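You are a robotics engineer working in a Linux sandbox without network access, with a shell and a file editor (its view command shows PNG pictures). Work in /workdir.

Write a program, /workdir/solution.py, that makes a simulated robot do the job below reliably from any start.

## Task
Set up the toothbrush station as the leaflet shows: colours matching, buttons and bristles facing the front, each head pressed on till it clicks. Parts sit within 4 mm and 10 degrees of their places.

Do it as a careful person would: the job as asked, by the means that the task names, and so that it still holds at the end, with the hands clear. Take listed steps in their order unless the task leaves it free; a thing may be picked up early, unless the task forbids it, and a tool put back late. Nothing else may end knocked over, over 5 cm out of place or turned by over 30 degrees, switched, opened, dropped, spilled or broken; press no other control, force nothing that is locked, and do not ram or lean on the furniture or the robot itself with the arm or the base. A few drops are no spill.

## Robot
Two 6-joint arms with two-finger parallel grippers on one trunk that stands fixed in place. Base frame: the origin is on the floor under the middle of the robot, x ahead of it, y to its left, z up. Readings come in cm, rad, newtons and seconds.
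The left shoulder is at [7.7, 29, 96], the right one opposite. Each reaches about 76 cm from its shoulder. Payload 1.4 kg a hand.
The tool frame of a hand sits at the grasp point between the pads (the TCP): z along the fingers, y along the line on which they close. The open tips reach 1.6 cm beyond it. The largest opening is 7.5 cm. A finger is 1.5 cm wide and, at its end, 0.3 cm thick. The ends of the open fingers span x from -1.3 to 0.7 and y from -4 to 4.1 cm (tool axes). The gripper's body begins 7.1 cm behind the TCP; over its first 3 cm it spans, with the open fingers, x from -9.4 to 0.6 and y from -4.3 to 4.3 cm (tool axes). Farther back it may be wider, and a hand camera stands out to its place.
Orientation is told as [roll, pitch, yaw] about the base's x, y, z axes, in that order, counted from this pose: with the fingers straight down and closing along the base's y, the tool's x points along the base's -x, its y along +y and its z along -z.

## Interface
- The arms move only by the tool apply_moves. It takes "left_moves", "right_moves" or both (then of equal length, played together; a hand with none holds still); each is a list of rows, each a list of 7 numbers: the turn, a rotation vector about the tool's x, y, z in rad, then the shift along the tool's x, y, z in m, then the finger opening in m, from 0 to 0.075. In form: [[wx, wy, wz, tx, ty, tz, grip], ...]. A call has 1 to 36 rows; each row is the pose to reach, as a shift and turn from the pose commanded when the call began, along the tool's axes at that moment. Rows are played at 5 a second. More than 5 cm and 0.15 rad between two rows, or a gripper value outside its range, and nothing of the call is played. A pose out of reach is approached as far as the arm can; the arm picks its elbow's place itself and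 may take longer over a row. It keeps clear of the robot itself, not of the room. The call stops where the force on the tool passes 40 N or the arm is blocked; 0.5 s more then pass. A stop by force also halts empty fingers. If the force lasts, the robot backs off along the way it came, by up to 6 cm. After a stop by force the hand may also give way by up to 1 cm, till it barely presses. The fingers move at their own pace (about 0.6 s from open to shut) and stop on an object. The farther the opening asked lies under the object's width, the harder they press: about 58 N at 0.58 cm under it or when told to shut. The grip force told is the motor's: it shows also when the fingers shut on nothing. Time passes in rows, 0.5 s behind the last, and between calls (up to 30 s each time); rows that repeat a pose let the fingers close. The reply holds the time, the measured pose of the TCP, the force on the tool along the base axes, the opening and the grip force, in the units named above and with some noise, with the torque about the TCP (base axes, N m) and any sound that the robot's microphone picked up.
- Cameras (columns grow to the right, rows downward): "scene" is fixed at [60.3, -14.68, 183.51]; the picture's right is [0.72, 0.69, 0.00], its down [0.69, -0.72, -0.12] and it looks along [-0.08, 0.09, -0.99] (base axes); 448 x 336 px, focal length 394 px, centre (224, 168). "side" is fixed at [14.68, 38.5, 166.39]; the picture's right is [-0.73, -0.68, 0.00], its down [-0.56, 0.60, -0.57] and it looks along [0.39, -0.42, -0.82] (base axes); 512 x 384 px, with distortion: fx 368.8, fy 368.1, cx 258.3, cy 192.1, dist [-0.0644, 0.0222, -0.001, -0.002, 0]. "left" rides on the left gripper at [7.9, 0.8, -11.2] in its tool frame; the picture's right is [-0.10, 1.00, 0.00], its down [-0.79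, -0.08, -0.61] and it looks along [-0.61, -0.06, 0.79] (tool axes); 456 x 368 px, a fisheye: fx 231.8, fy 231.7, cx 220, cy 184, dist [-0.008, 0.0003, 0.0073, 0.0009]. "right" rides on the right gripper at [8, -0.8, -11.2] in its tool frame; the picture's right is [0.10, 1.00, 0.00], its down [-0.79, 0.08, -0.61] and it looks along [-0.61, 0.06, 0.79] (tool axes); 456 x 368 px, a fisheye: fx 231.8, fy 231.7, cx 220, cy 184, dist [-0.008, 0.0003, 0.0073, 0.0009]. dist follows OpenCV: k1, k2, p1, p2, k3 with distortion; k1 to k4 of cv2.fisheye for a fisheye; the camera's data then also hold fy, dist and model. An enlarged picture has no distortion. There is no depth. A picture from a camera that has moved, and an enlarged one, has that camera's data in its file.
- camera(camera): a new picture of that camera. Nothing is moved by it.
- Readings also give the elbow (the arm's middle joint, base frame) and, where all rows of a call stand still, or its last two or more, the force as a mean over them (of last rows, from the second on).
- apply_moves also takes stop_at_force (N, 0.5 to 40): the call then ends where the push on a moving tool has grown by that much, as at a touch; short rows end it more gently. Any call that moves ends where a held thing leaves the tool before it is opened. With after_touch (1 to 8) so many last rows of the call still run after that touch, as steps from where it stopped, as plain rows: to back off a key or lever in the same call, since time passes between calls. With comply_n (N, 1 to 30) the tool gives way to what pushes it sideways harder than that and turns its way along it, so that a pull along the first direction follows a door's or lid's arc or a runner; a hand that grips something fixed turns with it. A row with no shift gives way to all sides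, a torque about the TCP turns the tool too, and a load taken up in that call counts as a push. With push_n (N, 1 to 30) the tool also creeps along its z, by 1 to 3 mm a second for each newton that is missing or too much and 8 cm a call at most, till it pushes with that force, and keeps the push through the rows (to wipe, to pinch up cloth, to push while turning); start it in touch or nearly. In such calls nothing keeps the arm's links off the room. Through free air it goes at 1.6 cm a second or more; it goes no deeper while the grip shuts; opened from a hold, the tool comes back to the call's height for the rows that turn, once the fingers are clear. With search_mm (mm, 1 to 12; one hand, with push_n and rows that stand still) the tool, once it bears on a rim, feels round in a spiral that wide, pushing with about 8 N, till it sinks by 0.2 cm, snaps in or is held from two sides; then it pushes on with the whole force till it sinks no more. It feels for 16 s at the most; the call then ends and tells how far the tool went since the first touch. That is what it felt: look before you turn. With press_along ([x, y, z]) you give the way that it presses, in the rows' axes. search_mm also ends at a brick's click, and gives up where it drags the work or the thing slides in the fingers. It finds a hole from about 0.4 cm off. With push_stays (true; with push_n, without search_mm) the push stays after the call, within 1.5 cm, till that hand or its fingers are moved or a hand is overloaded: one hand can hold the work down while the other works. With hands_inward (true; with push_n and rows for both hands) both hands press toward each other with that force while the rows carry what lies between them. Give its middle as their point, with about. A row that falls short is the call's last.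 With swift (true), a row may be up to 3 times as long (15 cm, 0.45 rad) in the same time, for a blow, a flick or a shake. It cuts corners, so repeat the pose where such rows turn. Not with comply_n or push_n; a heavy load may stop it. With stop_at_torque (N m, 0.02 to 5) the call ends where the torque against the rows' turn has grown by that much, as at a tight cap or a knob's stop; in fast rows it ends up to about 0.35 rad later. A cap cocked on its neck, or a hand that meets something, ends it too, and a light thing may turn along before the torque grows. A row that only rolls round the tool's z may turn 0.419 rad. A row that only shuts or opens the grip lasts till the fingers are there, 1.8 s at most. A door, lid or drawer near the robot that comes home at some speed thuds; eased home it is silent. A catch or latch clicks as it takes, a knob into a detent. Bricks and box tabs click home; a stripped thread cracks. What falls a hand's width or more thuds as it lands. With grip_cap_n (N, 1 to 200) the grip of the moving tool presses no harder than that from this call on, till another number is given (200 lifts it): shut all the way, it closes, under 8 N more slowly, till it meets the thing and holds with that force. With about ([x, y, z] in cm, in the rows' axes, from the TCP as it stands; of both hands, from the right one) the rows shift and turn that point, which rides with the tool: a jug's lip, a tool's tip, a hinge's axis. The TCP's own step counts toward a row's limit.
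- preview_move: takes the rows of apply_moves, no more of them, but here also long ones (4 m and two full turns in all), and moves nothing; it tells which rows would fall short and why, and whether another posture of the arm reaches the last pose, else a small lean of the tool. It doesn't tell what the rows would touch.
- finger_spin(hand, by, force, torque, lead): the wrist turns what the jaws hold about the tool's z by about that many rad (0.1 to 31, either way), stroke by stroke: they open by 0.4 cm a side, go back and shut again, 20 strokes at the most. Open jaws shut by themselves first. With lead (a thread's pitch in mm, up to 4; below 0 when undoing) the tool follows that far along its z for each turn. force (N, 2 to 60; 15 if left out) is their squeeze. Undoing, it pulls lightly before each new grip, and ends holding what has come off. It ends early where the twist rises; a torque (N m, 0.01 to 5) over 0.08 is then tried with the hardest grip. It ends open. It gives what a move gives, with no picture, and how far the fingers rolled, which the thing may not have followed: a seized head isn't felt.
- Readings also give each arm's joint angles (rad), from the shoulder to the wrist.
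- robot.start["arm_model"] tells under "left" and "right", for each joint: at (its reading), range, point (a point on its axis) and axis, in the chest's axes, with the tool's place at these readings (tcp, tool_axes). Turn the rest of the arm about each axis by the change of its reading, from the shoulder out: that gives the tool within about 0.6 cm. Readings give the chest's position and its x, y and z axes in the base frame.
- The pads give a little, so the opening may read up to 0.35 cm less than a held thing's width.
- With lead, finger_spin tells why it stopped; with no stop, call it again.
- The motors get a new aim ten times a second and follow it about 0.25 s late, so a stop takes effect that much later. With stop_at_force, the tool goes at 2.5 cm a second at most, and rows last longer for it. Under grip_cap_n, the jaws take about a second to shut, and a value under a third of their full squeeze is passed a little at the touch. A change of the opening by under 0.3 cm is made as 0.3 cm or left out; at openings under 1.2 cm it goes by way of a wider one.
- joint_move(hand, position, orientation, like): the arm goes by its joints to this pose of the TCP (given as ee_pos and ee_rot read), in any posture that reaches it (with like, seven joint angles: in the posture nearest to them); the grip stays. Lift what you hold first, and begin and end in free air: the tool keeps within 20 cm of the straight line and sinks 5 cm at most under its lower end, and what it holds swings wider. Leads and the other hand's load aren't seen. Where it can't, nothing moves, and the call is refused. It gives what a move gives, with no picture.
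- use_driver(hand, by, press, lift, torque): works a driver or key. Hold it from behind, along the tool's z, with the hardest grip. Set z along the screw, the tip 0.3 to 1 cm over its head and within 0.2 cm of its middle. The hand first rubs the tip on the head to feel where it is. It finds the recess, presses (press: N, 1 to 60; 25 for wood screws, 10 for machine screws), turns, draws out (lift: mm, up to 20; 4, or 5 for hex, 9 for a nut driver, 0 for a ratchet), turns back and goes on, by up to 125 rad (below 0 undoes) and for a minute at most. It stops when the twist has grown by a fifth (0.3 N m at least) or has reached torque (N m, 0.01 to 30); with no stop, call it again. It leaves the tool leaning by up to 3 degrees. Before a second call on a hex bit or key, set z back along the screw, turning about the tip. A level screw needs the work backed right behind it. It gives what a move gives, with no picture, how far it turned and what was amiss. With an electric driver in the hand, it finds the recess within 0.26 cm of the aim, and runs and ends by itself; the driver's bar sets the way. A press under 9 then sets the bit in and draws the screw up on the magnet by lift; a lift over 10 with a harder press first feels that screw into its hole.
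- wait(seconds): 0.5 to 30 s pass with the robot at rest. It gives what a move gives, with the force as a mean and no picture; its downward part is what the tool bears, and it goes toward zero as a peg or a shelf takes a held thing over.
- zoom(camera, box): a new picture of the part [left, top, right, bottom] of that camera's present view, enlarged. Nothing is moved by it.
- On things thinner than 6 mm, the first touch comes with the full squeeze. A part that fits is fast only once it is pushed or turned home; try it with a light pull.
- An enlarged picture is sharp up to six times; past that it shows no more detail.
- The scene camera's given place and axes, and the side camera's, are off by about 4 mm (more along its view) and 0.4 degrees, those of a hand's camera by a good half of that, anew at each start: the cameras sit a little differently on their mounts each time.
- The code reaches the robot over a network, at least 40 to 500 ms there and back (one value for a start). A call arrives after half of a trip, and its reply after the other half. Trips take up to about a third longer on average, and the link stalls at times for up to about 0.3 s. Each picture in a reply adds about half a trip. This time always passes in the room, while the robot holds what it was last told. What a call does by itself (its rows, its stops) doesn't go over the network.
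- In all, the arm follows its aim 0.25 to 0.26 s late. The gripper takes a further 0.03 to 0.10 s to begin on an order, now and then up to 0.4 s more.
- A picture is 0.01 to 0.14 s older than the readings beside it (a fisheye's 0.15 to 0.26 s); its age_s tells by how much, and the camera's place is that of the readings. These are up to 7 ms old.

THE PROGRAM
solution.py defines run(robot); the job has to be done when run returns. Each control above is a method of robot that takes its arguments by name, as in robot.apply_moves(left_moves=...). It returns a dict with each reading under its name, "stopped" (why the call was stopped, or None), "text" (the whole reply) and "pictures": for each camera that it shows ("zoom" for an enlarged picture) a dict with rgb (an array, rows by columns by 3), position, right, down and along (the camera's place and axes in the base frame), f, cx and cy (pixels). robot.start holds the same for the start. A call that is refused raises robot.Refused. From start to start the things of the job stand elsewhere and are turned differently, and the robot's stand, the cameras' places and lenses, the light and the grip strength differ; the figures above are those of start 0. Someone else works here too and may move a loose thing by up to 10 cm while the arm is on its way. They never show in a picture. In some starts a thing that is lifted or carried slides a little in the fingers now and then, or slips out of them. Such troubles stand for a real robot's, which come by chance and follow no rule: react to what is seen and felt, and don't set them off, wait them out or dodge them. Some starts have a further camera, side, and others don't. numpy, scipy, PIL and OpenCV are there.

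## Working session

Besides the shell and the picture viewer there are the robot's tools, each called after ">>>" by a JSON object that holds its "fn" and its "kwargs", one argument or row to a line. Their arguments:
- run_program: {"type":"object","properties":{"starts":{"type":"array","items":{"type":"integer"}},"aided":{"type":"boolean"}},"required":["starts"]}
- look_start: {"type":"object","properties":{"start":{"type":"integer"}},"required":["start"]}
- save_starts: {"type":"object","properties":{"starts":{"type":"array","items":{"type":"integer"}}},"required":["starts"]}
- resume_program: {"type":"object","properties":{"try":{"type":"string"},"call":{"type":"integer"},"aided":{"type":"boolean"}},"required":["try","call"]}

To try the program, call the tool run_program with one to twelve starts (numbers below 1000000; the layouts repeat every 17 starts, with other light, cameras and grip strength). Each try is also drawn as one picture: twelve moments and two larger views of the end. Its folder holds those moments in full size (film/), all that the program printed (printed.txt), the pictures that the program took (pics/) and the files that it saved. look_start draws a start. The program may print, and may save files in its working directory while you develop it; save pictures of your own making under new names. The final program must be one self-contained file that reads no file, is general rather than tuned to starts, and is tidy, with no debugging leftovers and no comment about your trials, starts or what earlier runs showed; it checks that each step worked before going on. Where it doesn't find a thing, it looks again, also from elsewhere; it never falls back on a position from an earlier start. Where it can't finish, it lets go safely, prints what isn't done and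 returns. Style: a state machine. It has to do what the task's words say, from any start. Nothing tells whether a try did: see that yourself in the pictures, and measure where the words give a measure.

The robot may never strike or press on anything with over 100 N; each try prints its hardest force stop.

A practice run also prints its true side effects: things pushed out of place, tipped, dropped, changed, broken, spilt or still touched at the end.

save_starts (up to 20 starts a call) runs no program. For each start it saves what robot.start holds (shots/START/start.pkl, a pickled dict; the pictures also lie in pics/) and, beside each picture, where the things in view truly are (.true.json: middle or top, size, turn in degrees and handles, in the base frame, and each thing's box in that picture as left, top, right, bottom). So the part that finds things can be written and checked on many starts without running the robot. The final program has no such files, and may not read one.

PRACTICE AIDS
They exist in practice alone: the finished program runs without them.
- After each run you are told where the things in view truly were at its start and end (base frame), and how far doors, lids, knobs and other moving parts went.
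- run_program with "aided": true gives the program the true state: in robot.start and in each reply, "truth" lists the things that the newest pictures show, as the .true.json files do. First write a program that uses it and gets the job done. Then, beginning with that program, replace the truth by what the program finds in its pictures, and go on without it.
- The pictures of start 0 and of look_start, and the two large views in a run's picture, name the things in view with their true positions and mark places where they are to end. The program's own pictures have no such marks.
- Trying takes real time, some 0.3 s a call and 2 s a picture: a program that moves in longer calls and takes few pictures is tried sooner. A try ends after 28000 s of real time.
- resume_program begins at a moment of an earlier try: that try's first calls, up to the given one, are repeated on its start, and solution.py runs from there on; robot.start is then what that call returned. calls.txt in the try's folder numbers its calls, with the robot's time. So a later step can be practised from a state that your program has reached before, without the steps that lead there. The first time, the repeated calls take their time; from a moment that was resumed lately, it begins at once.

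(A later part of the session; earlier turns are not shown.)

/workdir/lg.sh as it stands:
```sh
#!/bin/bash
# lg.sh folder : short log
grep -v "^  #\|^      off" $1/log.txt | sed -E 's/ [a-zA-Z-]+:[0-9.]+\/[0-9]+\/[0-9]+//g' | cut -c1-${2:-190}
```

```bash
cd /workdir && n=$(grep -n "STOP" runs/027_start59/log.txt | grep -v "left the tool" | head -1 | cut -d: -f1); sed -n "$((n-30)),$((n+10))p" runs/027_start59/log.txt | cut -c1-240; grep -c STOP runs/027*/log.txt
```

```text
    pH True (array([0.06, 0.03, 0.13]), array([-0.56, -3.5 ]))
== PLAN #623  cpu150 real1106
   plan head-y right h2.5 p40 y10 None
== FETCH #623 head-y cpu151 real1109
  #624 t1221 l n17 d46.17 g3.80  [ 28.68  42.89 105.12] F [0.1 0.3 0.9] op 3.8 0.1   
  #625 t1225 r n16 d43.36 g3.64  [ 60.9  -27.35  81.22] F [-1.9  0.3  0.6] op 3.6 0.1   
  #626 t1227 r n1 d0.00 g0.00 {'seconds': 0.7} [ 60.98 -27.35  81.26] F [-1.4  0.5  0.8] op 3.6 0.1   
v135 #627 r f760 hand 0.10 0.07 board:1.00/1/15 *head-y:0.85/1/164 head-y d[-0.  0.  0.] T[ 2 -1  0] yaw 10/10 tilt 0/0
  #628 t1229 r n3 d0.92 g3.64  [ 61.45 -27.13  80.54] F [-2.1 -0.3  1. ] op 3.6 0.0   
  #629 t1232 r n6 d3.44 g3.64 {'stop_at_force': 18} [ 63.49 -26.44  77.86] F [-3.6 -0.3  0.6] op 3.6 0.1   
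  #630 t1234 r n1 d0.00 g0.00 {'seconds': 0.7} [ 63.5  -26.43  77.86] F [-2.7  0.1  1. ] op 3.6 0.0   
v136 #631 r f582 hand 0.14 0.06 *head-y:0.88/2/142 head-y d[0. 0. 0.] T[ 2 -1  0] yaw 10/10 tilt 0/0
  #632 t1236 r n2 d0.58 g3.64  [ 63.58 -26.15  77.76] F [-1.7 -0.2  0.4] op 3.6 0.0   
  #633 t1238 r n2 d0.43 g3.64  [ 63.59 -26.22  77.87] F [ 1.8 -0.7 -0.4] op 3.6 0.1   
  #634 t1239 r n2 d0.00 g0.00 {'grip_cap_n': 200} [ 63.58 -26.19  77.91] F [-1.  -0.1 -0.1] op 1.28 53.0   
  #635 t1242 r n7 d3.27 g0.00  [ 63.51 -26.18  80.9 ] F [ 0.8 -0.3 -2.1] op 1.04 52.9   
  #636 t1243 r n1 d0.00 g0.00 {'seconds': 0.7} [ 63.51 -26.18  80.92] F [ 1.  -0.5 -1.4] op 1.04 52.8   
v137 #637 r f638 hand 0.13 0.16 board:1.00/2/12 *head-y:0.17/3/46 head-y d[-0.5  0.  -0.8] T[ 3  1 30] yaw 10/23 tilt 1/5
   held [-0.37 -0.06  2.49] planned [-0.38 -0.07  2.46] [-0.01  0.04 -0.14]
== CARRY #637 head-y cpu152 real1125
  #638 t1249 r n17 d30.19 g0.00  [57.07 -0.72 96.54] F [-2.6 -1.1  0.8] op 1.04 53.1   
  #639 t1254 l n20 d40.26 g3.80  [ 53.55  11.52 103.27] F [0.7 0.7 1. ] op 3.8 0.1   
== ALIGN #639 head-y cpu152 real1135
  #640 t1256 r n1 d0.00 g0.00 {'seconds': 0.7} [57.12 -0.7  96.52] F [-0.5  0.7  0.7] op 1.04 53.6   
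v138 #641 r f518 hand 0.40 0.11 *yH:0.85/5/26 *head-y:0.92/6/87 pH:0.81/3/16 ring-p:0.71/1/17 head-p:0.98/2/121 ring-y:0.90/4/20 head-y d[ -2.4   3.7 -28. ] T[1 2 1] yaw 12/13 tilt 5/6 yH d[ 0. -0. -0.] T[-1  1 -1] yaw 1/1 tilt 0/1
v139 #642 l f878 hand 0.08 0.18 board:1.00/0/14 *yH:0.00/0/0 *head-y:0.97/2/40 beaker:0.97/2/35 head-t:0.99/4/76 head-p:0.92/6/125 ring-y:0.50/1/10 head-y d[ 0.5 -0.2 -0.9] T[2 2 0] yaw 11/13 tilt 5/5 yH d[-0.  0. -0.] T[-1  1 -1] yaw 1/1 t
   misfit [0.82 0.63 5.4 ] [-0.36  8.24  6.29] doubt 0.33  True
== CARRY #642 head-y cpu154 real1143
== STAGE #642 head-y cpu154 real1143
  #643 t1266 l n20 d40.41 g3.80  [ 28.56  42.76 105.03] F [ 1.3 -0.1  0.8] op 3.8 0.0   
  #644 t1269 r n9 d14.64 g0.00  [57.17  1.58 94.18] F [ 0.4  0.1 -0.4] op 1.04 52.8 STOP stopped in row 9 (right hand): the force on the tool passed its limit at 44 {'stops so far': '1, the hardest at 44 N'} 
!!!! SETBACK stopped in row 9 (right hand): the force on the tool passed its limit at 44 N (the readings are from after the stop); the commanded pose is now the measured one
== RECOVER #644 head-y cpu157 real1157
  #645 t1271 l n4 d0.00 g3.80  [ 28.5   42.73 104.94] F [-0.1 -0.4  0.1] op 3.8 0.1  {'stops so far': '1, the hardest at 44 N'} 
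  #646 t1272 r n4 d0.00 g0.00  [56.72  1.61 93.47] F [-2.3 -1.7 -0.7] op 1.04 52.5  {'stops so far': '1, the hardest at 44 N'} 
  #647 t1275 r n9 d3.47 g0.00  [56.24  1.57 96.88] F [-2.8 -1.7  0. ] op 1.04 52.9  {'stops so far': '1, the hardest at 44 N'} 
== CARRY #647 head-y cpu157 real1163
== STAGE #647 head-y cpu157 real1163
  #648 t1282 r n12 d15.96 g0.00  [49.23 -4.7  83.48] F [-1.4 -1.3  0.4] op 1.04 53.4  {'stops so far': '1, the hardest at 44 N'} 
  #649 t1283 r n1 d0.00 g0.00 {'seconds': 0.7} [49.28 -4.68 83.48] F [-1.8 -1.2 -0.2] op 1.04 52.4  {'stops so far': '1, the hardest at 44 N'} 
v140 #650 r f419 hand 0.14 0.20 station:1.00/2/109 board:1.00/2/22 *head-y:0.91/2/74 pH:1.00/3/58 yH:0.95/2/113 head-y d[-0.3  0.6  0.7] T[ 0 -1  1] yaw -20/-20 tilt 1/1
runs/027_start51/log.txt:0
runs/027_start52/log.txt:0
runs/027_start53/log.txt:0
runs/027_start55/log.txt:3
runs/027_start56/log.txt:0
runs/027_start57/log.txt:0
runs/027_start58/log.txt:1
runs/027_start59/log.txt:2
runs/027_start60/log.txt:0
runs/027_start62/log.txt:0
runs/027_start64/log.txt:0
runs/027_start66/log.txt:2
```

```bash
cd /workdir && cat seq.py lib.py | head -60; cat pl4.py; grep -n "SHAFT_TIP\|COLLAR_TOP\|^LENGTH\|^WIDTH" src/p2_shapes.py | head; cat src/p4_arm.py | sed -n 1,215p
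```

```text
from replay import *
import sys,re
def short(n):
    w=n.split(); return w[0]+'-'+w[3][0] if len(w)>3 else w[0][0]+'H' if len(w)==2 else n
def seq(run,first_part,last,verbose=False):
    d=glob.glob('/workdir/runs/%03d_*'%run)[0]; load(run,1); T=Task(Fake(STARTS[d])); W=T.world
    stars={int(l[1:4]):re.findall(r'\*([\w-]+):',l) for l in open(d+'/log.txt') if re.match(r'v\d\d\d',l)}
    for n in range(1,last+1):
        V,a,data,_=load(run,n); arm=T.arms[a.side]
        for h,x in V.arms.items():
            W.arm_moved(T.arms[h],x.q-T.arms[h].q); T.arms[h].q,T.arms[h].opening=x.q,x.opening
        p=Picture(data,arm.gains); p.eye=W.eye(arm)
        if n<first_part: T.sight_station(arm,p); continue
        if n==first_part:
            for b in V.parts():
                W.put(b,'table',W.pose('table').inverse()@W.pose('station')@V.pose('station').inverse()@V.pose(b.name),V.cov[V.slots[b.name],V.slots[b.name]])
        names=[b.name for b in W.parts() if short(b.name) in stars[n]]
        M=T.measure(arm,p,names)
        for k,m in zip(names,M):
            W.bodies[k].sure|=m.clear
            if verbose: print(n,short(k),'%.2f %.1f'%(m.quality,m.surprise),W.pose('station').into(W.middle(k)),'%.2f'%W.doubt(k,'station',W.middle(k)))
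    return T
TRUE={'tH':(1,27.4,-1.2),'pH':(1,21.2,-1.2),'yH':(1,33.6,-1.2),'ring-t':(-5,-18.5,-1.7),'ring-y':(1,-18.5,-1.7),'ring-p':(7,-18.5,-1.7)}
def report(T):
    W=T.world
    for b in W.parts():
        p=W.pose('station').into(W.middle(b.name)); t=TRUE.get(short(b.name))
        if b.kind=='head': t=(round((p[0]-1)/6)*6+1,-25,0.6)
        if t: print('  ',short(b.name),10*(p-t),'%.1f'%(10*W.doubt(b.name,'station',W.middle(b.name))))
    for a in T.arms.values(): print(a.side,'mount',a.errors[MOUNT][:3],np.degrees(a.errors[MOUNT][3:]),'z',np.round(a.errors/ARM_SPREAD,1)[:18])
if __name__=='__main__':
    report(seq(*map(int,sys.argv[1:4]),True))
import glob,pickle
for f in sorted(glob.glob('/workdir/src/p*.py')): exec(compile(open(f).read(),f,'exec'),globals())
np.set_printoptions(precision=2,suppress=True,linewidth=200)
from mont import mont
_mi=Match.__init__
def _m_init(s,middle=None,information=None,pull=None,edges=(),good=(),blended=(),whole=1,surprise=0.0,marking=0.0):
    _mi(s,middle,information,pull,edges,good,blended,whole,surprise,marking); s.marking=marking; k=np.logical_or(good,np.logical_not(blended))
    s.edges,s.good,s.surprise=(edges[k],good[k],surprise) if len(edges) else ((),(),0)
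Match.__init__=_m_init
def overlay(pic,matches,k=1.5):
    im=cv2.resize(np.uint8(np.clip(pic.rgb[:,:,::-1]*255,0,255)),None,fx=k,fy=k,interpolation=cv2.INTER_CUBIC)
    for m in matches:
        if len(m.edges)==0: continue
        for u,g in zip(m.px if hasattr(m,'px') else pic.project(m.edges.place),m.good):
            cv2.circle(im,tuple(np.round(((u+.5)*k-.5)*16).astype(int)),14,((0,255,0) if m.ok else (255,255,0)) if g else (0,0,255),-1,cv2.LINE_AA,4)
    return im
from pl1 import *
import time
def show(T,j):
    t=time.process_time(); P=T.planner; m=P.transfer(j.part,T.goal_costs(j),T.free_spots())
    if not m: print(j.name,'NONE'); return
    arm,G,st=m; print(j.name,arm.side,'h%.1f p%.0f y%.0f'%(G.p[2],np.degrees(np.arctan2(norm(G.axis[:2]),-G.axis[2])),heading(G.R[:,1])-90),st and (st.p,st.axis),'open',P.opening(arm,j.part,T.world.pose(j.name)@G),'%.1fs'%(time.process_time()-t))
    return m
if __name__=='__main__':
    T=state('23:30',154); show(T,T.steps[2][0])
    T=state('23:28',86); print(T.world.middle('yellow handle')); show(T,[j for j in T.jobs if j.name=='yellow handle'][0])
    T=state('23:28',40)
    for j in T.steps[0]+T.steps[3]+T.steps[4]: show(T,j)
206:SHOULDER, COLLAR_TOP, SHAFT_TIP = 13.5, 14.3, 16.3
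207:SEAT_HEIGHT = {"ring": SHOULDER, "head": COLLAR_TOP}
208:LENGTH = {"handle": SHAFT_TIP, "ring": 0.8, "head": 7.34, "timer": 8.6, "beaker": 8.8}
209:WIDTH = {"handle": 2.6, "ring": 2.09, "head": 1.44, "timer": 2.2, "beaker": 5.6}
228:                   (COLLAR_TOP, 0.5, "pale"), (COLLAR_TOP, 0.195, "any"), (SHAFT_TIP, 0.195, "any"),
229:                   (SHAFT_TIP, 0, None)], plain=off_panel),

# ---------------------------------------------------------------------- arms

JOINTS = [0, 1, 3, 4, 5, 6]
LINK_MASSES = np.array([0.0, 1.4, 1.0, 0.45, 0.35, 0.7])
FRICTION_LAG = np.radians([0.04, 0.22, 0.02, 0.66, 0.38, 0.38])
STIR = np.radians([0.02, 0.02, 0.03, 0.05, 0.05, 0.08])
SERVO_GIVE = np.radians([0.15, 0.15, 0.15, 4.0, 4.0, 4.0])
FOLD = np.array([0, 0, 0, 0.02, 0, 0])  # the camera meets the forearm just before the wrist's end
OPEN = 7.5

# What the readings may be off by: the arm's foot, the joints' zeros, their sag per N m, the
# camera's mount, play in the joints, and a rest that changes slowly with the posture.
FOOT, ZEROS, SAG, MOUNT, PLAY, REST = (slice(k, k + 6) for k in range(0, 36, 6))
ARM_SPREAD = np.r_[0.7, 0.4, 0.4, np.radians([0.5, 1.3, 0.4]),
                   np.radians([0.4, 0.8, 1.3, 2.0, 2.0, 2.5]),
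                   np.radians([0.01, 0.08, 0.15, 0.25, 0.35, 0.8]),
                   0.22, 0.22, 0.3, np.radians([0.3, 0.3, 0.3]),
                   np.radians([0.04, 0.03, 0.03, 0.05, 0.09, 0.09]),
                   0.08, 0.08, 0.08, np.radians([0.12, 0.12, 0.12])]


# A finger in the tool's axes: at each z, the x of its slanted edge and its thickness.
FINGER = np.array([(1.45, -0.9, 0.3), (0.8, -1.4, 0.5), (0, -2.0, 0.7), (-1, -2.75, 0.95),
                   (-2, -3.5, 1.2), (-3.2, -4.9, 1.5), (-4.6, -6.7, 1.8), (-6.1, -9.4, 2.1)])
FINGER_BALLS = np.array([(x, thick / 2, z, thick / 2) for z, back, thick in FINGER for x in
                         np.linspace(back + thick / 2, 0.7 - thick / 2, int(3.7 - back / 3))])
PALM_BALLS = np.array([(x, y, -7.7, 1.4) for x in (-8.2, -6.3, -4.4, -2.5, -0.6) for y in (-3, -1, 1, 3)]
                      + [(-4.4, 0, z, 3.2) for z in (-10.5, -13, -15.5, -18)] + [(-8.3, 0, -10.3, 1.9)])
STALK_BALLS = np.array([(x, 0, -12, 0.7) for x in (-0.5, 1, 2.5, 4, 5.5, 7)] + [(8.5, 0, -12, 1.65)])
FINGERS = slice(0, 2 * len(FINGER_BALLS))


def tool_pose(reply, side):
    spin = Rotation.from_euler("xyz", reply[side + "_ee_rot"]).as_matrix()
    return Pose(reply[side + "_ee_pos"], spin @ FINGERS_DOWN)


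class Arm:
    """One arm: its kinematics as read, their estimated errors, and its latest readings."""

    def __init__(self, start, side):
        model, chest = start["arm_model"][side], np.array(start["chest position"])
        self.side, self.sign = side, 1 if side == "left" else -1
        self.q0 = np.array(model["at"])[JOINTS]
        self.limits = np.array(model["range"])[JOINTS]
        self.points = np.array(model["point"])[JOINTS] + chest
        self.axes = unit(np.array(model["axis"])[JOINTS])
        self.tool0 = Pose(model["tcp"] + chest,
                          Rotation.from_matrix(np.array(model["tool_axes"]).T).as_matrix())
        self.square_up()
        self.lens = start["pictures"][side]
        self.gains = white_balance(self.lens["rgb"])
        self.mount = tool_pose(start, side).inverse() @ camera_pose(self.lens)
        self.errors = np.zeros(len(ARM_SPREAD))
        self.errors[SAG] = np.radians([0, 0.04, 0.05, 0.3, 0.9, 0.3])
        self.q, self.grip = self.q0, OPEN
        self.read(start)
        self.anchor()

    def anchor(self):
        """Notes that the command lies where the arm is, as at the start and after a stop."""
        self.told = self.q
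        self.trend, self.bias, self.strain = np.zeros((3, 6))

    def square_up(self):
        """Restates the model with the wrist straight and its axes exactly square to each other."""
        straight = np.r_[self.q0[:4], np.pi / 2, self.q0[5]]
        (self.tool0, points, axes), self.q0 = self.chain(straight), straight
        axes[1:4] = unit(square_to(axes[1], axes[0]))
        axes[4] = unit(square_to(axes[4], axes[1]))
        axes[5] = unit(square_to(square_to(axes[5], axes[1]), axes[4]))
        points[4:] = points[4] + dot(points[5] - points[4], axes[4]) * axes[4]
        self.points, self.axes = points[0] + square_to(points - points[0], axes[1]), axes

    def read(self, reply):
        """Takes in a reply's readings and returns how far each joint has moved."""
        q = self.solve(tool_pose(reply, self.side))
        moved, self.q = q - self.q, q
        self.opening = reply[self.side + "_opening"]
        self.force = np.array(reply.get(self.side + "_mean force", reply[self.side + "_force"]))
        return moved

    def chain(self, q):
        """The tool's pose, and each joint's point and axis, for ideal joints at q."""
        turns = turn(along(q - self.q0, self.axes))
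        R, p = np.eye(3), np.zeros(3)
        points, axes = np.empty((2,) + q.shape + (3,))
        for i in range(6):
            points[..., i, :], axes[..., i, :] = R @ self.points[i] + p, R @ self.axes[i]
            R = R @ turns[..., i, :, :]
            p = points[..., i, :] - R @ self.points[i]
        return Pose(p, R) @ self.tool0, points, axes

    def solve(self, tool):
        """The ideal joint angles for a tool pose, elbow up. Beyond reach the elbow is straight."""
        (foot, shoulder, elbow, wrist, centre, _), axes = self.points, self.axes
        moved = tool @ self.tool0.inverse()
        target = moved.out(centre) - foot
        swivel = angle_about(axes[0], centre - foot, target)
        back = turn(along(-swivel, axes[0]))
        R, hinge = back @ moved.R, axes[1]
        aside = np.arcsin(np.clip(dot(R @ axes[5], cross(axes[4], axes[5])), -1, 1))
        pitch = angle_about(hinge, axes[5], R @ axes[5])
        pitched = turn(along(pitch, hinge))
        roll = angle_about(R @ axes[5], pitched @ axes[4], R @ axes[4])
        span = turned(back, target) + foot - pitched @ (centre - wrist) - shoulder
        upper, fore = elbow - shoulder, wrist - elbow
        cos = (dot(span, span) - upper @ upper - fore @ fore) / (2 * norm(upper) * norm(fore))
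        bend = np.arccos(np.clip(cos, -1, 1)) - angle_about(hinge, upper, fore)
        lift = angle_about(hinge, upper + turn(along(bend, hinge)) @ fore, span)
        q = self.q0 + np.stack([swivel, lift, bend, pitch - lift - bend, aside, roll], -1)
        return (q + np.pi) % (2 * np.pi) - np.pi

    def weights(self, q):
        """Roughly the torque (N m) that the arm's own weight puts on each joint."""
        tool, points, axes = self.chain(q)
        ends = np.concatenate([points[..., 1:, :], tool.p[..., None, :]], -2)
        middles = points + np.array([0.5, 0.5, 0.5, 1, 0.2, 0.55])[:, None] * (ends - points)
        borne = np.triu(np.ones((6, 6))) * LINK_MASSES
        moment = borne @ middles - borne.sum(1)[:, None] * points
        return 0.098 * dot(axes, cross(moment, -EZ))

    def bear(self, point, force):
        """Notes the torques (N m) of a force on the tool, at a point given in the tool's axes."""
        tool, points, axes = self.chain(self.q + self.bent(self.q))
        self.strain = dot(axes, cross(tool.out(point) - points, force @ self.foot().R)) / 100

    def bent(self, q):
        return self.errors[ZEROS] + self.errors[PLAY] + self.errors[SAG] * (self.weights(q) + self.strain)

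    def foot(self):
        origin = Pose(self.points[0])
        return origin.nudged(self.errors[FOOT]) @ origin.inverse()

    def frames(self, q):
        """Where the tool and the joints truly are when the joints read q."""
        tool, points, _ = self.chain(q + self.bent(q))
        foot = self.foot()
        return (foot @ tool).nudged(self.errors[REST]), foot.out(points)

    def hand(self):
        return self.frames(self.q)[0]

    def hand_rates(self):
        """How the true tool pose changes with each error."""
        tool, points, axes = self.chain(self.q + self.bent(self.q))
        J = np.vstack([cross(axes, tool.p - points).T, axes.T])
        return np.hstack([lever(self.points[0], tool.p), J, J * (self.weights(self.q) + self.strain),
                          np.zeros((6, 6)), J, np.eye(6)])

    def eye_in_hand(self):
        return self.mount.nudged(self.errors[MOUNT])

    def joints_for(self, hand):
        """The readings at which the tool truly has this pose."""
        q = self.solve(self.foot().inverse() @ hand.nudged(-self.errors[REST]))
        return q - self.bent(q - self.bent(q))

    def leeway(self, q):
        """How far (rad) a posture is from the joints' ends and from a straight elbow."""
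        low, high = self.limits.T - (np.minimum(self.errors[ZEROS], 0), np.maximum(self.errors[ZEROS] + FOLD, 0))
        ends = np.minimum(q - low, high - q).min(-1)
        return np.minimum(ends, q[..., 2] - 0.42)

    def gripper_balls(self, opening):
        """The gripper as balls (x, y, z, radius) in the tool's axes; the last is the camera."""
        finger = FINGER_BALLS + (0, opening / 2, 0, 0)
        return np.vstack([finger, finger * (1, -1, 1, 1), PALM_BALLS,
                          STALK_BALLS + (0, self.mount.p[1], 0, 0)])

    @staticmethod
    def link_balls(joints):
        """The links as balls, from the shoulder to the wrist's motor: centres and radii."""
        foot, shoulder, elbow, wrist, centre, _ = np.moveaxis(joints, -2, 0)
        outward = unit(cross(cross(EZ, centre - foot), wrist - centre))
        centres = ([shoulder + k / 6 * (elbow - shoulder) for k in range(6)]
                   + [elbow + k / 7 * (wrist - elbow) for k in range(8)] + [centre + 6.3 * outward])
        return np.stack(centres, -2), np.r_[[4.2] * 6, 5, 4.2, [3.6] * 5, 4.2, 4.1]

    def balls(self):
        """The whole arm as it stands: centres and radii."""
        (hand, joints), gripper = self.frames(self.q), self.gripper_balls(self.opening)
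        centres, radii = self.link_balls(joints)
        return np.vstack([hand.out(gripper[:, :3]), centres]), np.r_[gripper[:, 3], radii]

    def hides(self, points, eye, margin=0.1):
        """Which points lie behind this arm, as the eye sees them."""
        centres, radii = self.balls()
        bulky = (radii > 0.65) & (norm(centres - eye) > 4)
        centres, way = centres[bulky] - eye, unit(points - eye)
        depth = way @ centres.T
        hidden = ((dot(centres, centres) - depth ** 2 < (radii[bulky] + 0.4) ** 2) & (depth > 0)
                  & (depth < norm(points - eye)[:, None])).any(1)
        hand = self.hand()
        way, eye = (points - eye) @ hand.R, hand.into(eye)
        for side in (-1, 1):
            normals = np.array([EX, EZ, [-0.8, 0, 0.6], -EZ, -side * EY, [0, side, 0.24]])
            limits = np.array([0.7, 1.6, 1.6, 7.1, -self.opening / 2, self.opening / 2 + 0.7])
            rate = way @ normals.T
            t = (limits + margin - normals @ eye) / np.where(abs(rate) < 1e-9, 1e-9, rate)
            hidden |= np.where(rate < 0, t, 0).max(1) < np.where(rate >= 0, t, 1.03).min(1)
        return hidden

    def window(self, points):
        """The box in the fisheye picture whose enlargement shows these points."""
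        at = (self.hand() @ self.eye_in_hand()).into(points)
        flat = np.clip(at[:, :2] / np.maximum(at[:, 2:], 1.0), (-1.2, -1.1), (1.2, 0.8))
        middle = (flat.min(0) + flat.max(0)) / 2
        half = np.maximum(np.ptp(flat, axis=0) / 2, 0.6 * max(np.ptp(flat, axis=0).max() / 2, 0.25))
        corners = middle + half * np.array([[(-1, -1), (-1, 1)], [(1, -1), (1, 1)]])
        radius = np.maximum(norm(corners), 1e-6)
        bent = along(self.lens["f"] * np.arctan(radius) / radius, corners) + (self.lens["cx"], self.lens["cy"])
        box = [bent[0, :, 0].max(), bent[:, 0, 1].max(), bent[1, :, 0].min(), bent[:, 1, 1].min()]
        return [int(round(v)) for v in np.clip(box, 0, self.lens["rgb"].shape[1::-1] * 2)]
```

```bash
cd /workdir; ls runs/027_start55 | head -20; ./lg.sh runs/027_start55 150 | awk '/SETBACK/{c++} c>=1' | grep -v "^v" | tail -70
```

```text
calls.txt
film
film.png
forces.pkl
log.txt
pics
printed.txt
s001.pkl
s001.png
s002.pkl
s002.png
s003.pkl
s003.png
s004.pkl
s004.png
s005.pkl
s005.png
s006.pkl
s006.png
s007.pkl
   misfit [0.07 0.04 0.1 ] [0.38 0.62 0.38] doubt 0.45  True
== PLAN #386  cpu135 real792
   plan ring-t left h1.4 p55 y70 None
== FETCH #386 ring-t cpu136 real793
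   held [-0.36 -0.95  0.94] planned [-0.28 -0.77  1.39] [-0.28 -0.6   0.04]
== CARRY #398 ring-t cpu138 real808
== ALIGN #400 ring-t cpu138 real815
   misfit [0.11 3.74 0.27] [-1.11  0.02 37.37] doubt 0.31  True
== INSERT #407 ring-t cpu140 real825
   misfit [0.23 0.4  0.83] [ 1.84 -1.34  4.03] doubt 0.67  True
== RELEASE #423 ring-t cpu140 real837
   misfit [0.03 0.   0.12] [0.1  0.31 0.01] doubt 0.21  True
== REVIEW #429 tH cpu141 real842
    tH True (array([0.09, 0.03, 0.24]), array([-1.39]))
== PLAN #433  cpu142 real847
   plan ring-y right h1.6 p35 y-30 None
== FETCH #433 ring-y cpu143 real848
   held [-0.52  0.31  1.64] planned [-0.5   0.29  1.61] [-0.28  0.32  0.33]
== CARRY #446 ring-y cpu144 real860
== ALIGN #448 ring-y cpu144 real864
   misfit [0.33 3.98 0.8 ] [-1.02 -3.1  39.79] doubt 0.37  True
== INSERT #451 ring-y cpu145 real868
   misfit [0.06 0.09 0.36] [0.46 0.36 0.92] doubt 0.71  True
== RELEASE #471 ring-y cpu145 real881
   misfit [0.01 0.   0.06] [-0.01  0.13  0.04] doubt 0.24  True
== REVIEW #477 yH cpu146 real889
    yH True (array([0.08, 0.03, 0.02]), array([0.27]))
== PLAN #481  cpu147 real896
   plan ring-p right h1.6 p40 y-70 None
== FETCH #481 ring-p cpu148 real898
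   held [-0.26  0.69  1.4 ] planned [-0.22  0.6   1.58] [0.36 0.11 0.26]
== CARRY #495 ring-p cpu149 real908
== ALIGN #497 ring-p cpu149 real914
   misfit [0.3  3.8  0.51] [-2.36 -1.78 37.96] doubt 0.30  True
== INSERT #500 ring-p cpu150 real918
   misfit [0.32 0.16 0.85] [2.61 1.89 1.57] doubt 0.73  True
== RELEASE #516 ring-p cpu151 real929
   misfit [ 0.03 -0.    0.05] [ 0.27  0.02 -0.05] doubt 0.22  True
== REVIEW #522 pH cpu152 real936
    pH True (array([0.06, 0.03, 0.2 ]), array([0.31]))
== PLAN #526  cpu153 real942
   plan head-t right h3.4 p55 y70 None
== FETCH #526 head-t cpu157 real952
   held [-0.44 -1.35  3.22] planned [-0.49 -1.34  3.4 ] [ 1.08 -1.58  2.74]
== CARRY #539 head-t cpu158 real966
!!!! SETBACK stopped in row 15 (right hand): the held thing left the tool; the commanded pose is now the measured one
== RECOVER #540 head-t cpu159 real968
== SEARCH #544 head-t cpu159 real970
    head-t False [52.41  9.67 94.24] [-0.  0.  1.] [1.   0.01 0.  ]
== SEARCH #544 head-t cpu159 real970
    head-t False [52.03  7.4  80.91] [-0.71 -0.09  0.7 ] [0.7  0.03 0.71]
== SEARCH #569 head-t cpu169 real1011
    head-t False [51.38  7.04 81.29] [-0.71  0.07  0.7 ] [ 0.6  -0.45  0.66]
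== SEARCH #573 head-t cpu175 real1026
    head-t False [55.25  9.43 78.27] [-0.56  0.57  0.6 ] [-0.17 -0.79  0.59]
== SEARCH #621 head-t cpu194 real1094
    head-t False [52.38  9.63 94.26] [-0.  0.  1.] [1.   0.01 0.  ]
== SEARCH #631 head-t cpu201 real1116
    head-t False [59.22 11.78 76.58] [ 0.98 -0.09 -0.17] [0.19 0.65 0.74]
== SEARCH #656 head-t cpu209 real1144
    head-t False [59.41 11.37 79.23] [ 0.95 -0.11 -0.28] [ 0.1  -0.76  0.64]
== SEARCH #659 head-t cpu216 real1155
    head-t False [52.24  1.76 81.49] [-0.64 -0.08  0.76] [0.69 0.38 0.62]
== SEARCH #704 head-t cpu228 real1199
    head-t False [52.38  9.64 94.24] [-0.  0.  1.] [1.   0.01 0.  ]
== SEARCH #710 head-t cpu232 real1206
    head-t False [55.63  8.58 78.04] [ 0.58  0.33 -0.74] [-0.43  0.9   0.06]
== SEARCH #734 head-t cpu238 real1232
== FINISH #744  cpu244 real1247
real 1249.2233362197876 cpu 244.283362815
```

View /workdir/runs/027_start55/film.png

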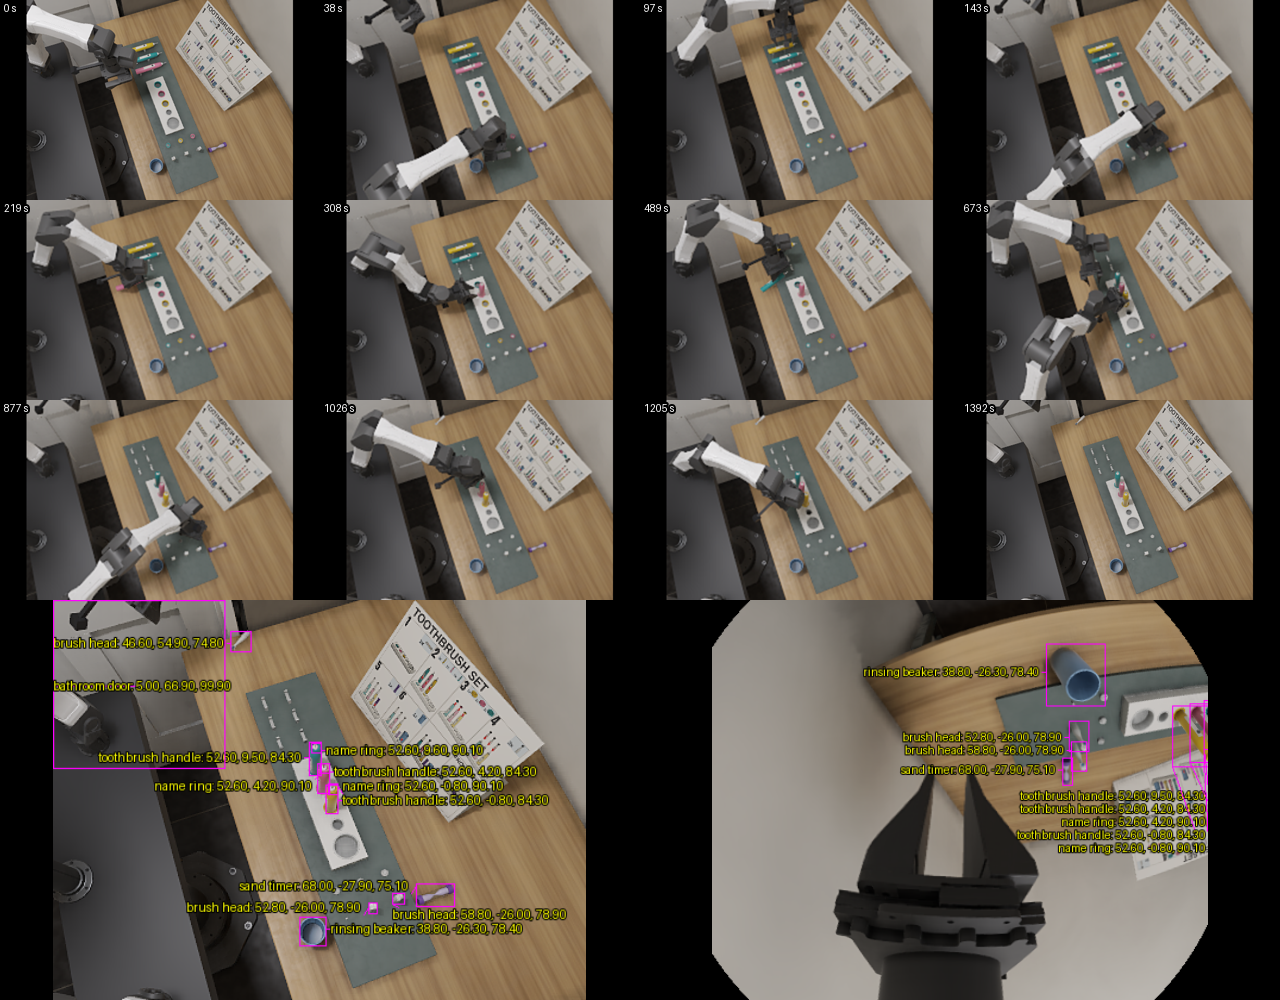

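```bash
cd /workdir && cat src/p3_picture.py; ls shots | head -40; ls shots/0 shots/0/pics
```

```text
# ------------------------------------------------------------------ pictures

# hue (degrees), its leeway, and the saturation from which the colour counts at all and fully
HUES = {"teal": (177, 18, 0.17, 0.34), "pink": (343, 16, 0.14, 0.27), "yellow": (47, 10, 0.26, 0.42),
        "purple": (272, 20, 0.20, 0.35), "blue": (208, 13, 0.14, 0.25),
        "tuft": (205, 20, 0.12, 0.30), "wood": (33, 8, 0.18, 0.32)}


def white_balance(rgb):
    """The gains that turn the brightest pale parts of a picture grey."""
    pixels = cv2.blur(np.float32(rgb), (5, 5)).reshape(-1, 3)
    pixels = pixels[(pixels.min(1) > 0.7 * pixels.max(1)) & (pixels.max(1) < 250)]
    if len(pixels) < 500:
        return np.ones(3)
    white = pixels[np.argsort(-pixels.min(1))[:max(len(pixels) // 25, 200)]].mean(0)
    return white.mean() / white


def camera_pose(data):
    axes = np.array([data["right"], data["down"], data["along"]]).T
    return Pose(data["position"], Rotation.from_matrix(axes).as_matrix())


class View:
    """The geometry of an undistorted picture."""

    def __init__(self, f, centre, size, eye):
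        self.f, self.centre, self.size, self.eye = f, centre, size, eye

    def project(self, points):
        at = self.eye.into(points)
        return self.f * at[..., :2] / np.maximum(at[..., 2:], 0.5) + self.centre

    def quick_pixels(self, points):
        """As project, for a large float32 array of rows by columns by 3."""
        at = cv2.transform(points, np.c_[self.eye.R.T, -self.eye.p @ self.eye.R])
        return at[..., :2] * (np.float32(self.f) / np.maximum(at[..., 2:], np.float32(0.5))) + np.float32(self.centre)

    def rays(self, pixels):
        flat = (np.asarray(pixels, float) - self.centre) / self.f
        return unit(np.concatenate([flat, np.ones_like(flat[..., :1])], -1) @ self.eye.R.T)

    def on_level(self, pixels, z):
        way = self.rays(pixels)
        return self.eye.p + way * (z - self.eye.p[2]) / np.minimum(way[..., 2:], -1e-3)

    def shows(self, points, border=4):
        at = self.project(points)
        return ((at > border) & (at < self.size - 1 - border)).all(-1) & (
            self.eye.into(points)[..., 2] > 1)

    @staticmethod
    def sample(image, pixels):
        at = np.float32(pixels)
        return cv2.remap(image, at[..., 0], at[..., 1], cv2.INTER_LINEAR,
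                         borderMode=cv2.BORDER_REPLICATE)

    def across(self, edges):
        """For each edge point: its pixel, the unit step outward across the edge in the picture,
        and how many pixels it moves that way for a cm along each axis."""
        at = self.project(edges.place)
        along = unit(self.project(edges.place + 0.01 * edges.tangent) - at)
        normal = np.c_[-along[:, 1], along[:, 0]]
        rate = np.stack([((self.project(edges.place + 0.01 * e) - at) * normal).sum(1) / 0.01
                         for e in np.eye(3)], 1)
        side = np.where((rate * edges.outward).sum(1) < 0, -1, 1)[:, None]
        return at, normal * side, rate * side


class Picture(View):
    """An undistorted picture, with a map of how well each pixel matches each colour."""

    def __init__(self, data, gains=1.0):
        super().__init__(data["f"], np.array([data["cx"], data["cy"]]) - 0.5,
                         np.array(data["rgb"].shape[1::-1]), camera_pose(data))
        self.rgb = cv2.GaussianBlur(np.float32(data["rgb"] / 255 * gains), (0, 0), 0.7)
        self.light = cv2.GaussianBlur(np.float32(data["rgb"] / 255 * gains) ** 2.2, (0, 0), 0.7)
        self.hue, self.saturation, self.value = cv2.split(cv2.cvtColor(self.rgb, cv2.COLOR_RGB2HSV))
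        self.maps = {}
        self.grain = np.median(norm(self.rgb[::4, 1:] - self.rgb[::4, :-1]))

    def edge_distances(self):
        """For each of eight directions: how far each pixel is from an edge that faces that way."""
        smooth = cv2.GaussianBlur(self.rgb, (0, 0), 1.0)
        slopes = np.stack([cv2.Sobel(smooth, cv2.CV_32F, k, 1 - k) for k in (1, 0)], -1)
        dx, dy = np.take_along_axis(slopes, dot(slopes, slopes).argmax(2)[..., None, None], 2)[:, :, 0].T
        least = 1000 * max(0.025, 6 * self.grain)
        edges = cv2.Canny(np.int16(1000 * dx.T), np.int16(1000 * dy.T), least, 1.6 * least, L2gradient=True)
        facing = np.degrees(2 * np.arctan2(dy.T, dx.T))
        return np.stack([cv2.distanceTransform(np.uint8((edges == 0) | (abs(wrapped(facing - 45 * k)) > 42)),
                                               cv2.DIST_L2, 3) for k in range(8)])

    def edge_distance(self, pixels, normals):
        facing = np.round(heading(normals) / 22.5).astype(int) % 8
        x, y = np.moveaxis(np.int32(np.clip(pixels + 0.5, 0, self.size - 1)), -1, 0)
        return self.edge_distances[facing, y, x]

    def match(self, colour):
        if colour not in self.maps:
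            if colour in HUES:
                hue, leeway, low, high = HUES[colour]
                found = (ramp(abs(wrapped(self.hue - hue)), 1.6 * leeway, leeway)
                         * ramp(self.saturation, low, high) * ramp(self.value, 0.05, 0.12))
                if colour in ("yellow", "wood"):
                    yellowish = ramp(self.hue + 22 * self.saturation, 47, 52)
                    found *= yellowish if colour == "yellow" else 1 - yellowish
            elif colour == "board":
                found = 1 - self.match("wood")
            elif colour == "dark":
                found = ramp(-np.log10(self.value + 0.01), 0.1, 1.1)
            elif colour == "white":
                found = ramp(self.saturation, 0.3, 0.18) * ramp(self.value, 0.2, 1.0) * 1.6
            elif colour == "pale":
                found = 0.8 * ramp(self.saturation * ramp(self.value, 0.1, 0.25), 0.36, 0.18)
            elif colour == "rough":
                shade = np.log(self.rgb.mean(2) + 0.05)
                ripple = cv2.GaussianBlur(abs(shade - cv2.GaussianBlur(shade, (0, 0), 1.5)), (0, 0), 2.0)
                found = ramp(cv2.morphologyEx(ripple, cv2.MORPH_OPEN, np.ones((9, 9))), 0.018, 0.04)
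            elif colour == "smooth":
                found = 1 - self.match("rough")
            elif colour == "cream":
                warmth = (self.rgb[..., 0] - self.rgb[..., 1]) / (self.value + 0.02)
                found = ramp(self.saturation, 0.26, 0.16) * ramp(warmth, -0.05, -0.02) * ramp(self.value, 0.15, 0.25)
            else:
                found = np.ones_like(self.value)
            self.maps[colour] = np.float32(found)
        return self.maps[colour]

    def find_edges(self, edges, reach):
        """For each edge point: how far outward (px) the edge truly lies, how sharp it is and how
        well its colours fit (both 0 to 1), whether it is too dark or too like its
        background to show, and its rate."""
        at, normal, rate = self.across(edges)
        steps = np.arange(-reach - 5, reach + 3.01, 0.5)
        line = at[:, None] + steps[:, None] * normal[:, None]
        aside = normal[:, None, ::-1] * (1, -1)
        light = sum(self.sample(self.light, line[:, 4:] + k * aside) for k in (-1.2, 0, 1.2)) / 3
        rgb = light ** (1 / 2.2)
        match = np.zeros(line.shape[:2])
        for colour in set(edges.colour):
            match[edges.colour == colour] = self.sample(self.match(colour), line[edges.colour == colour])
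        contrast = norm(rgb[:, 7:-5] - rgb[:, 5:-7])
        inside, outside = np.maximum(match[:, 6:-10], 0.7 * match[:, :-16]), match[:, 14:-2]
        glossy = edges.colour == "blue"
        if glossy.any():
            deep = self.sample(self.match("blue"), (at - along(0.9 * norm(rate), normal))[glossy, None])
            inside[glossy] = np.maximum(inside[glossy], 0.7 * deep)
        fits = ramp(inside - outside, 0, 0.4)
        plain = np.isin(edges.colour, ("pale", "any"))
        fits[plain] = np.maximum(fits[plain], 0.6 * ramp(inside[plain], 0, 0.2))
        steps = steps[10:-6]
        peak = np.zeros(contrast.shape, bool)
        peak[:, 1:-1] = (contrast[:, 1:-1] >= contrast[:, :-2]) & (contrast[:, 1:-1] > contrast[:, 2:])
        score = np.sqrt(contrast) * (0.15 + fits) * peak * (1 - 0.4 * (steps / reach) ** 2)
        i, j = np.arange(len(at)), np.clip(score.argmax(1), 1, len(steps) - 2)
        near = light[i[:, None], j[:, None] + np.arange(2, 11)]
        share = (near * (rgb[i, j + 9] - rgb[i, j + 3])[:, None]).sum(2)
        slope = np.maximum(np.diff(share, axis=1), 1e-9) ** 2
        offset = steps[j] + slope @ np.arange(-1.75, 1.8, 0.5) / slope.sum(1)
        sharp = ramp(contrast[i, j] / max(self.grain, 0.003), 1.5, 4.5) * peak[i, j]
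        blended = (match[:, np.abs(np.arange(match.shape[1]) - 2 * reach - 10) <= 5].min(1) > 0.6) & ~plain
        blended |= rgb.max((1, 2)) < 0.17
        return offset, sharp, ramp(fits[i, j], 0.05, 0.35), blended, rate


class Photo(View):
    """What the album keeps of a picture: the posture it was taken in, the pixels that nothing
    covered, and where it shows the colours of the table and the parts."""

    def __init__(self, picture, arm, uncovered):
        super().__init__(picture.f, picture.centre, picture.size, picture.eye)
        self.arm, self.q, self.uncovered = arm, arm.q, np.float16(uncovered)
        self.maps = {colour: np.uint8(255 * picture.match(colour))
                     for colour in COLOURS + ("cream", "purple", "blue", "wood")}
0
1
10
11
12
13
14
15
16
2
3
4
5
6
7
8
9
shots/0:
pics
start.pkl

shots/0/pics:
000_left.json
000_left.png
000_left.true.json
000_right.json
000_right.png
000_right.true.json
000_scene.json
000_scene.png
000_scene.true.json
000_side.json
000_side.png
000_side.true.json
```

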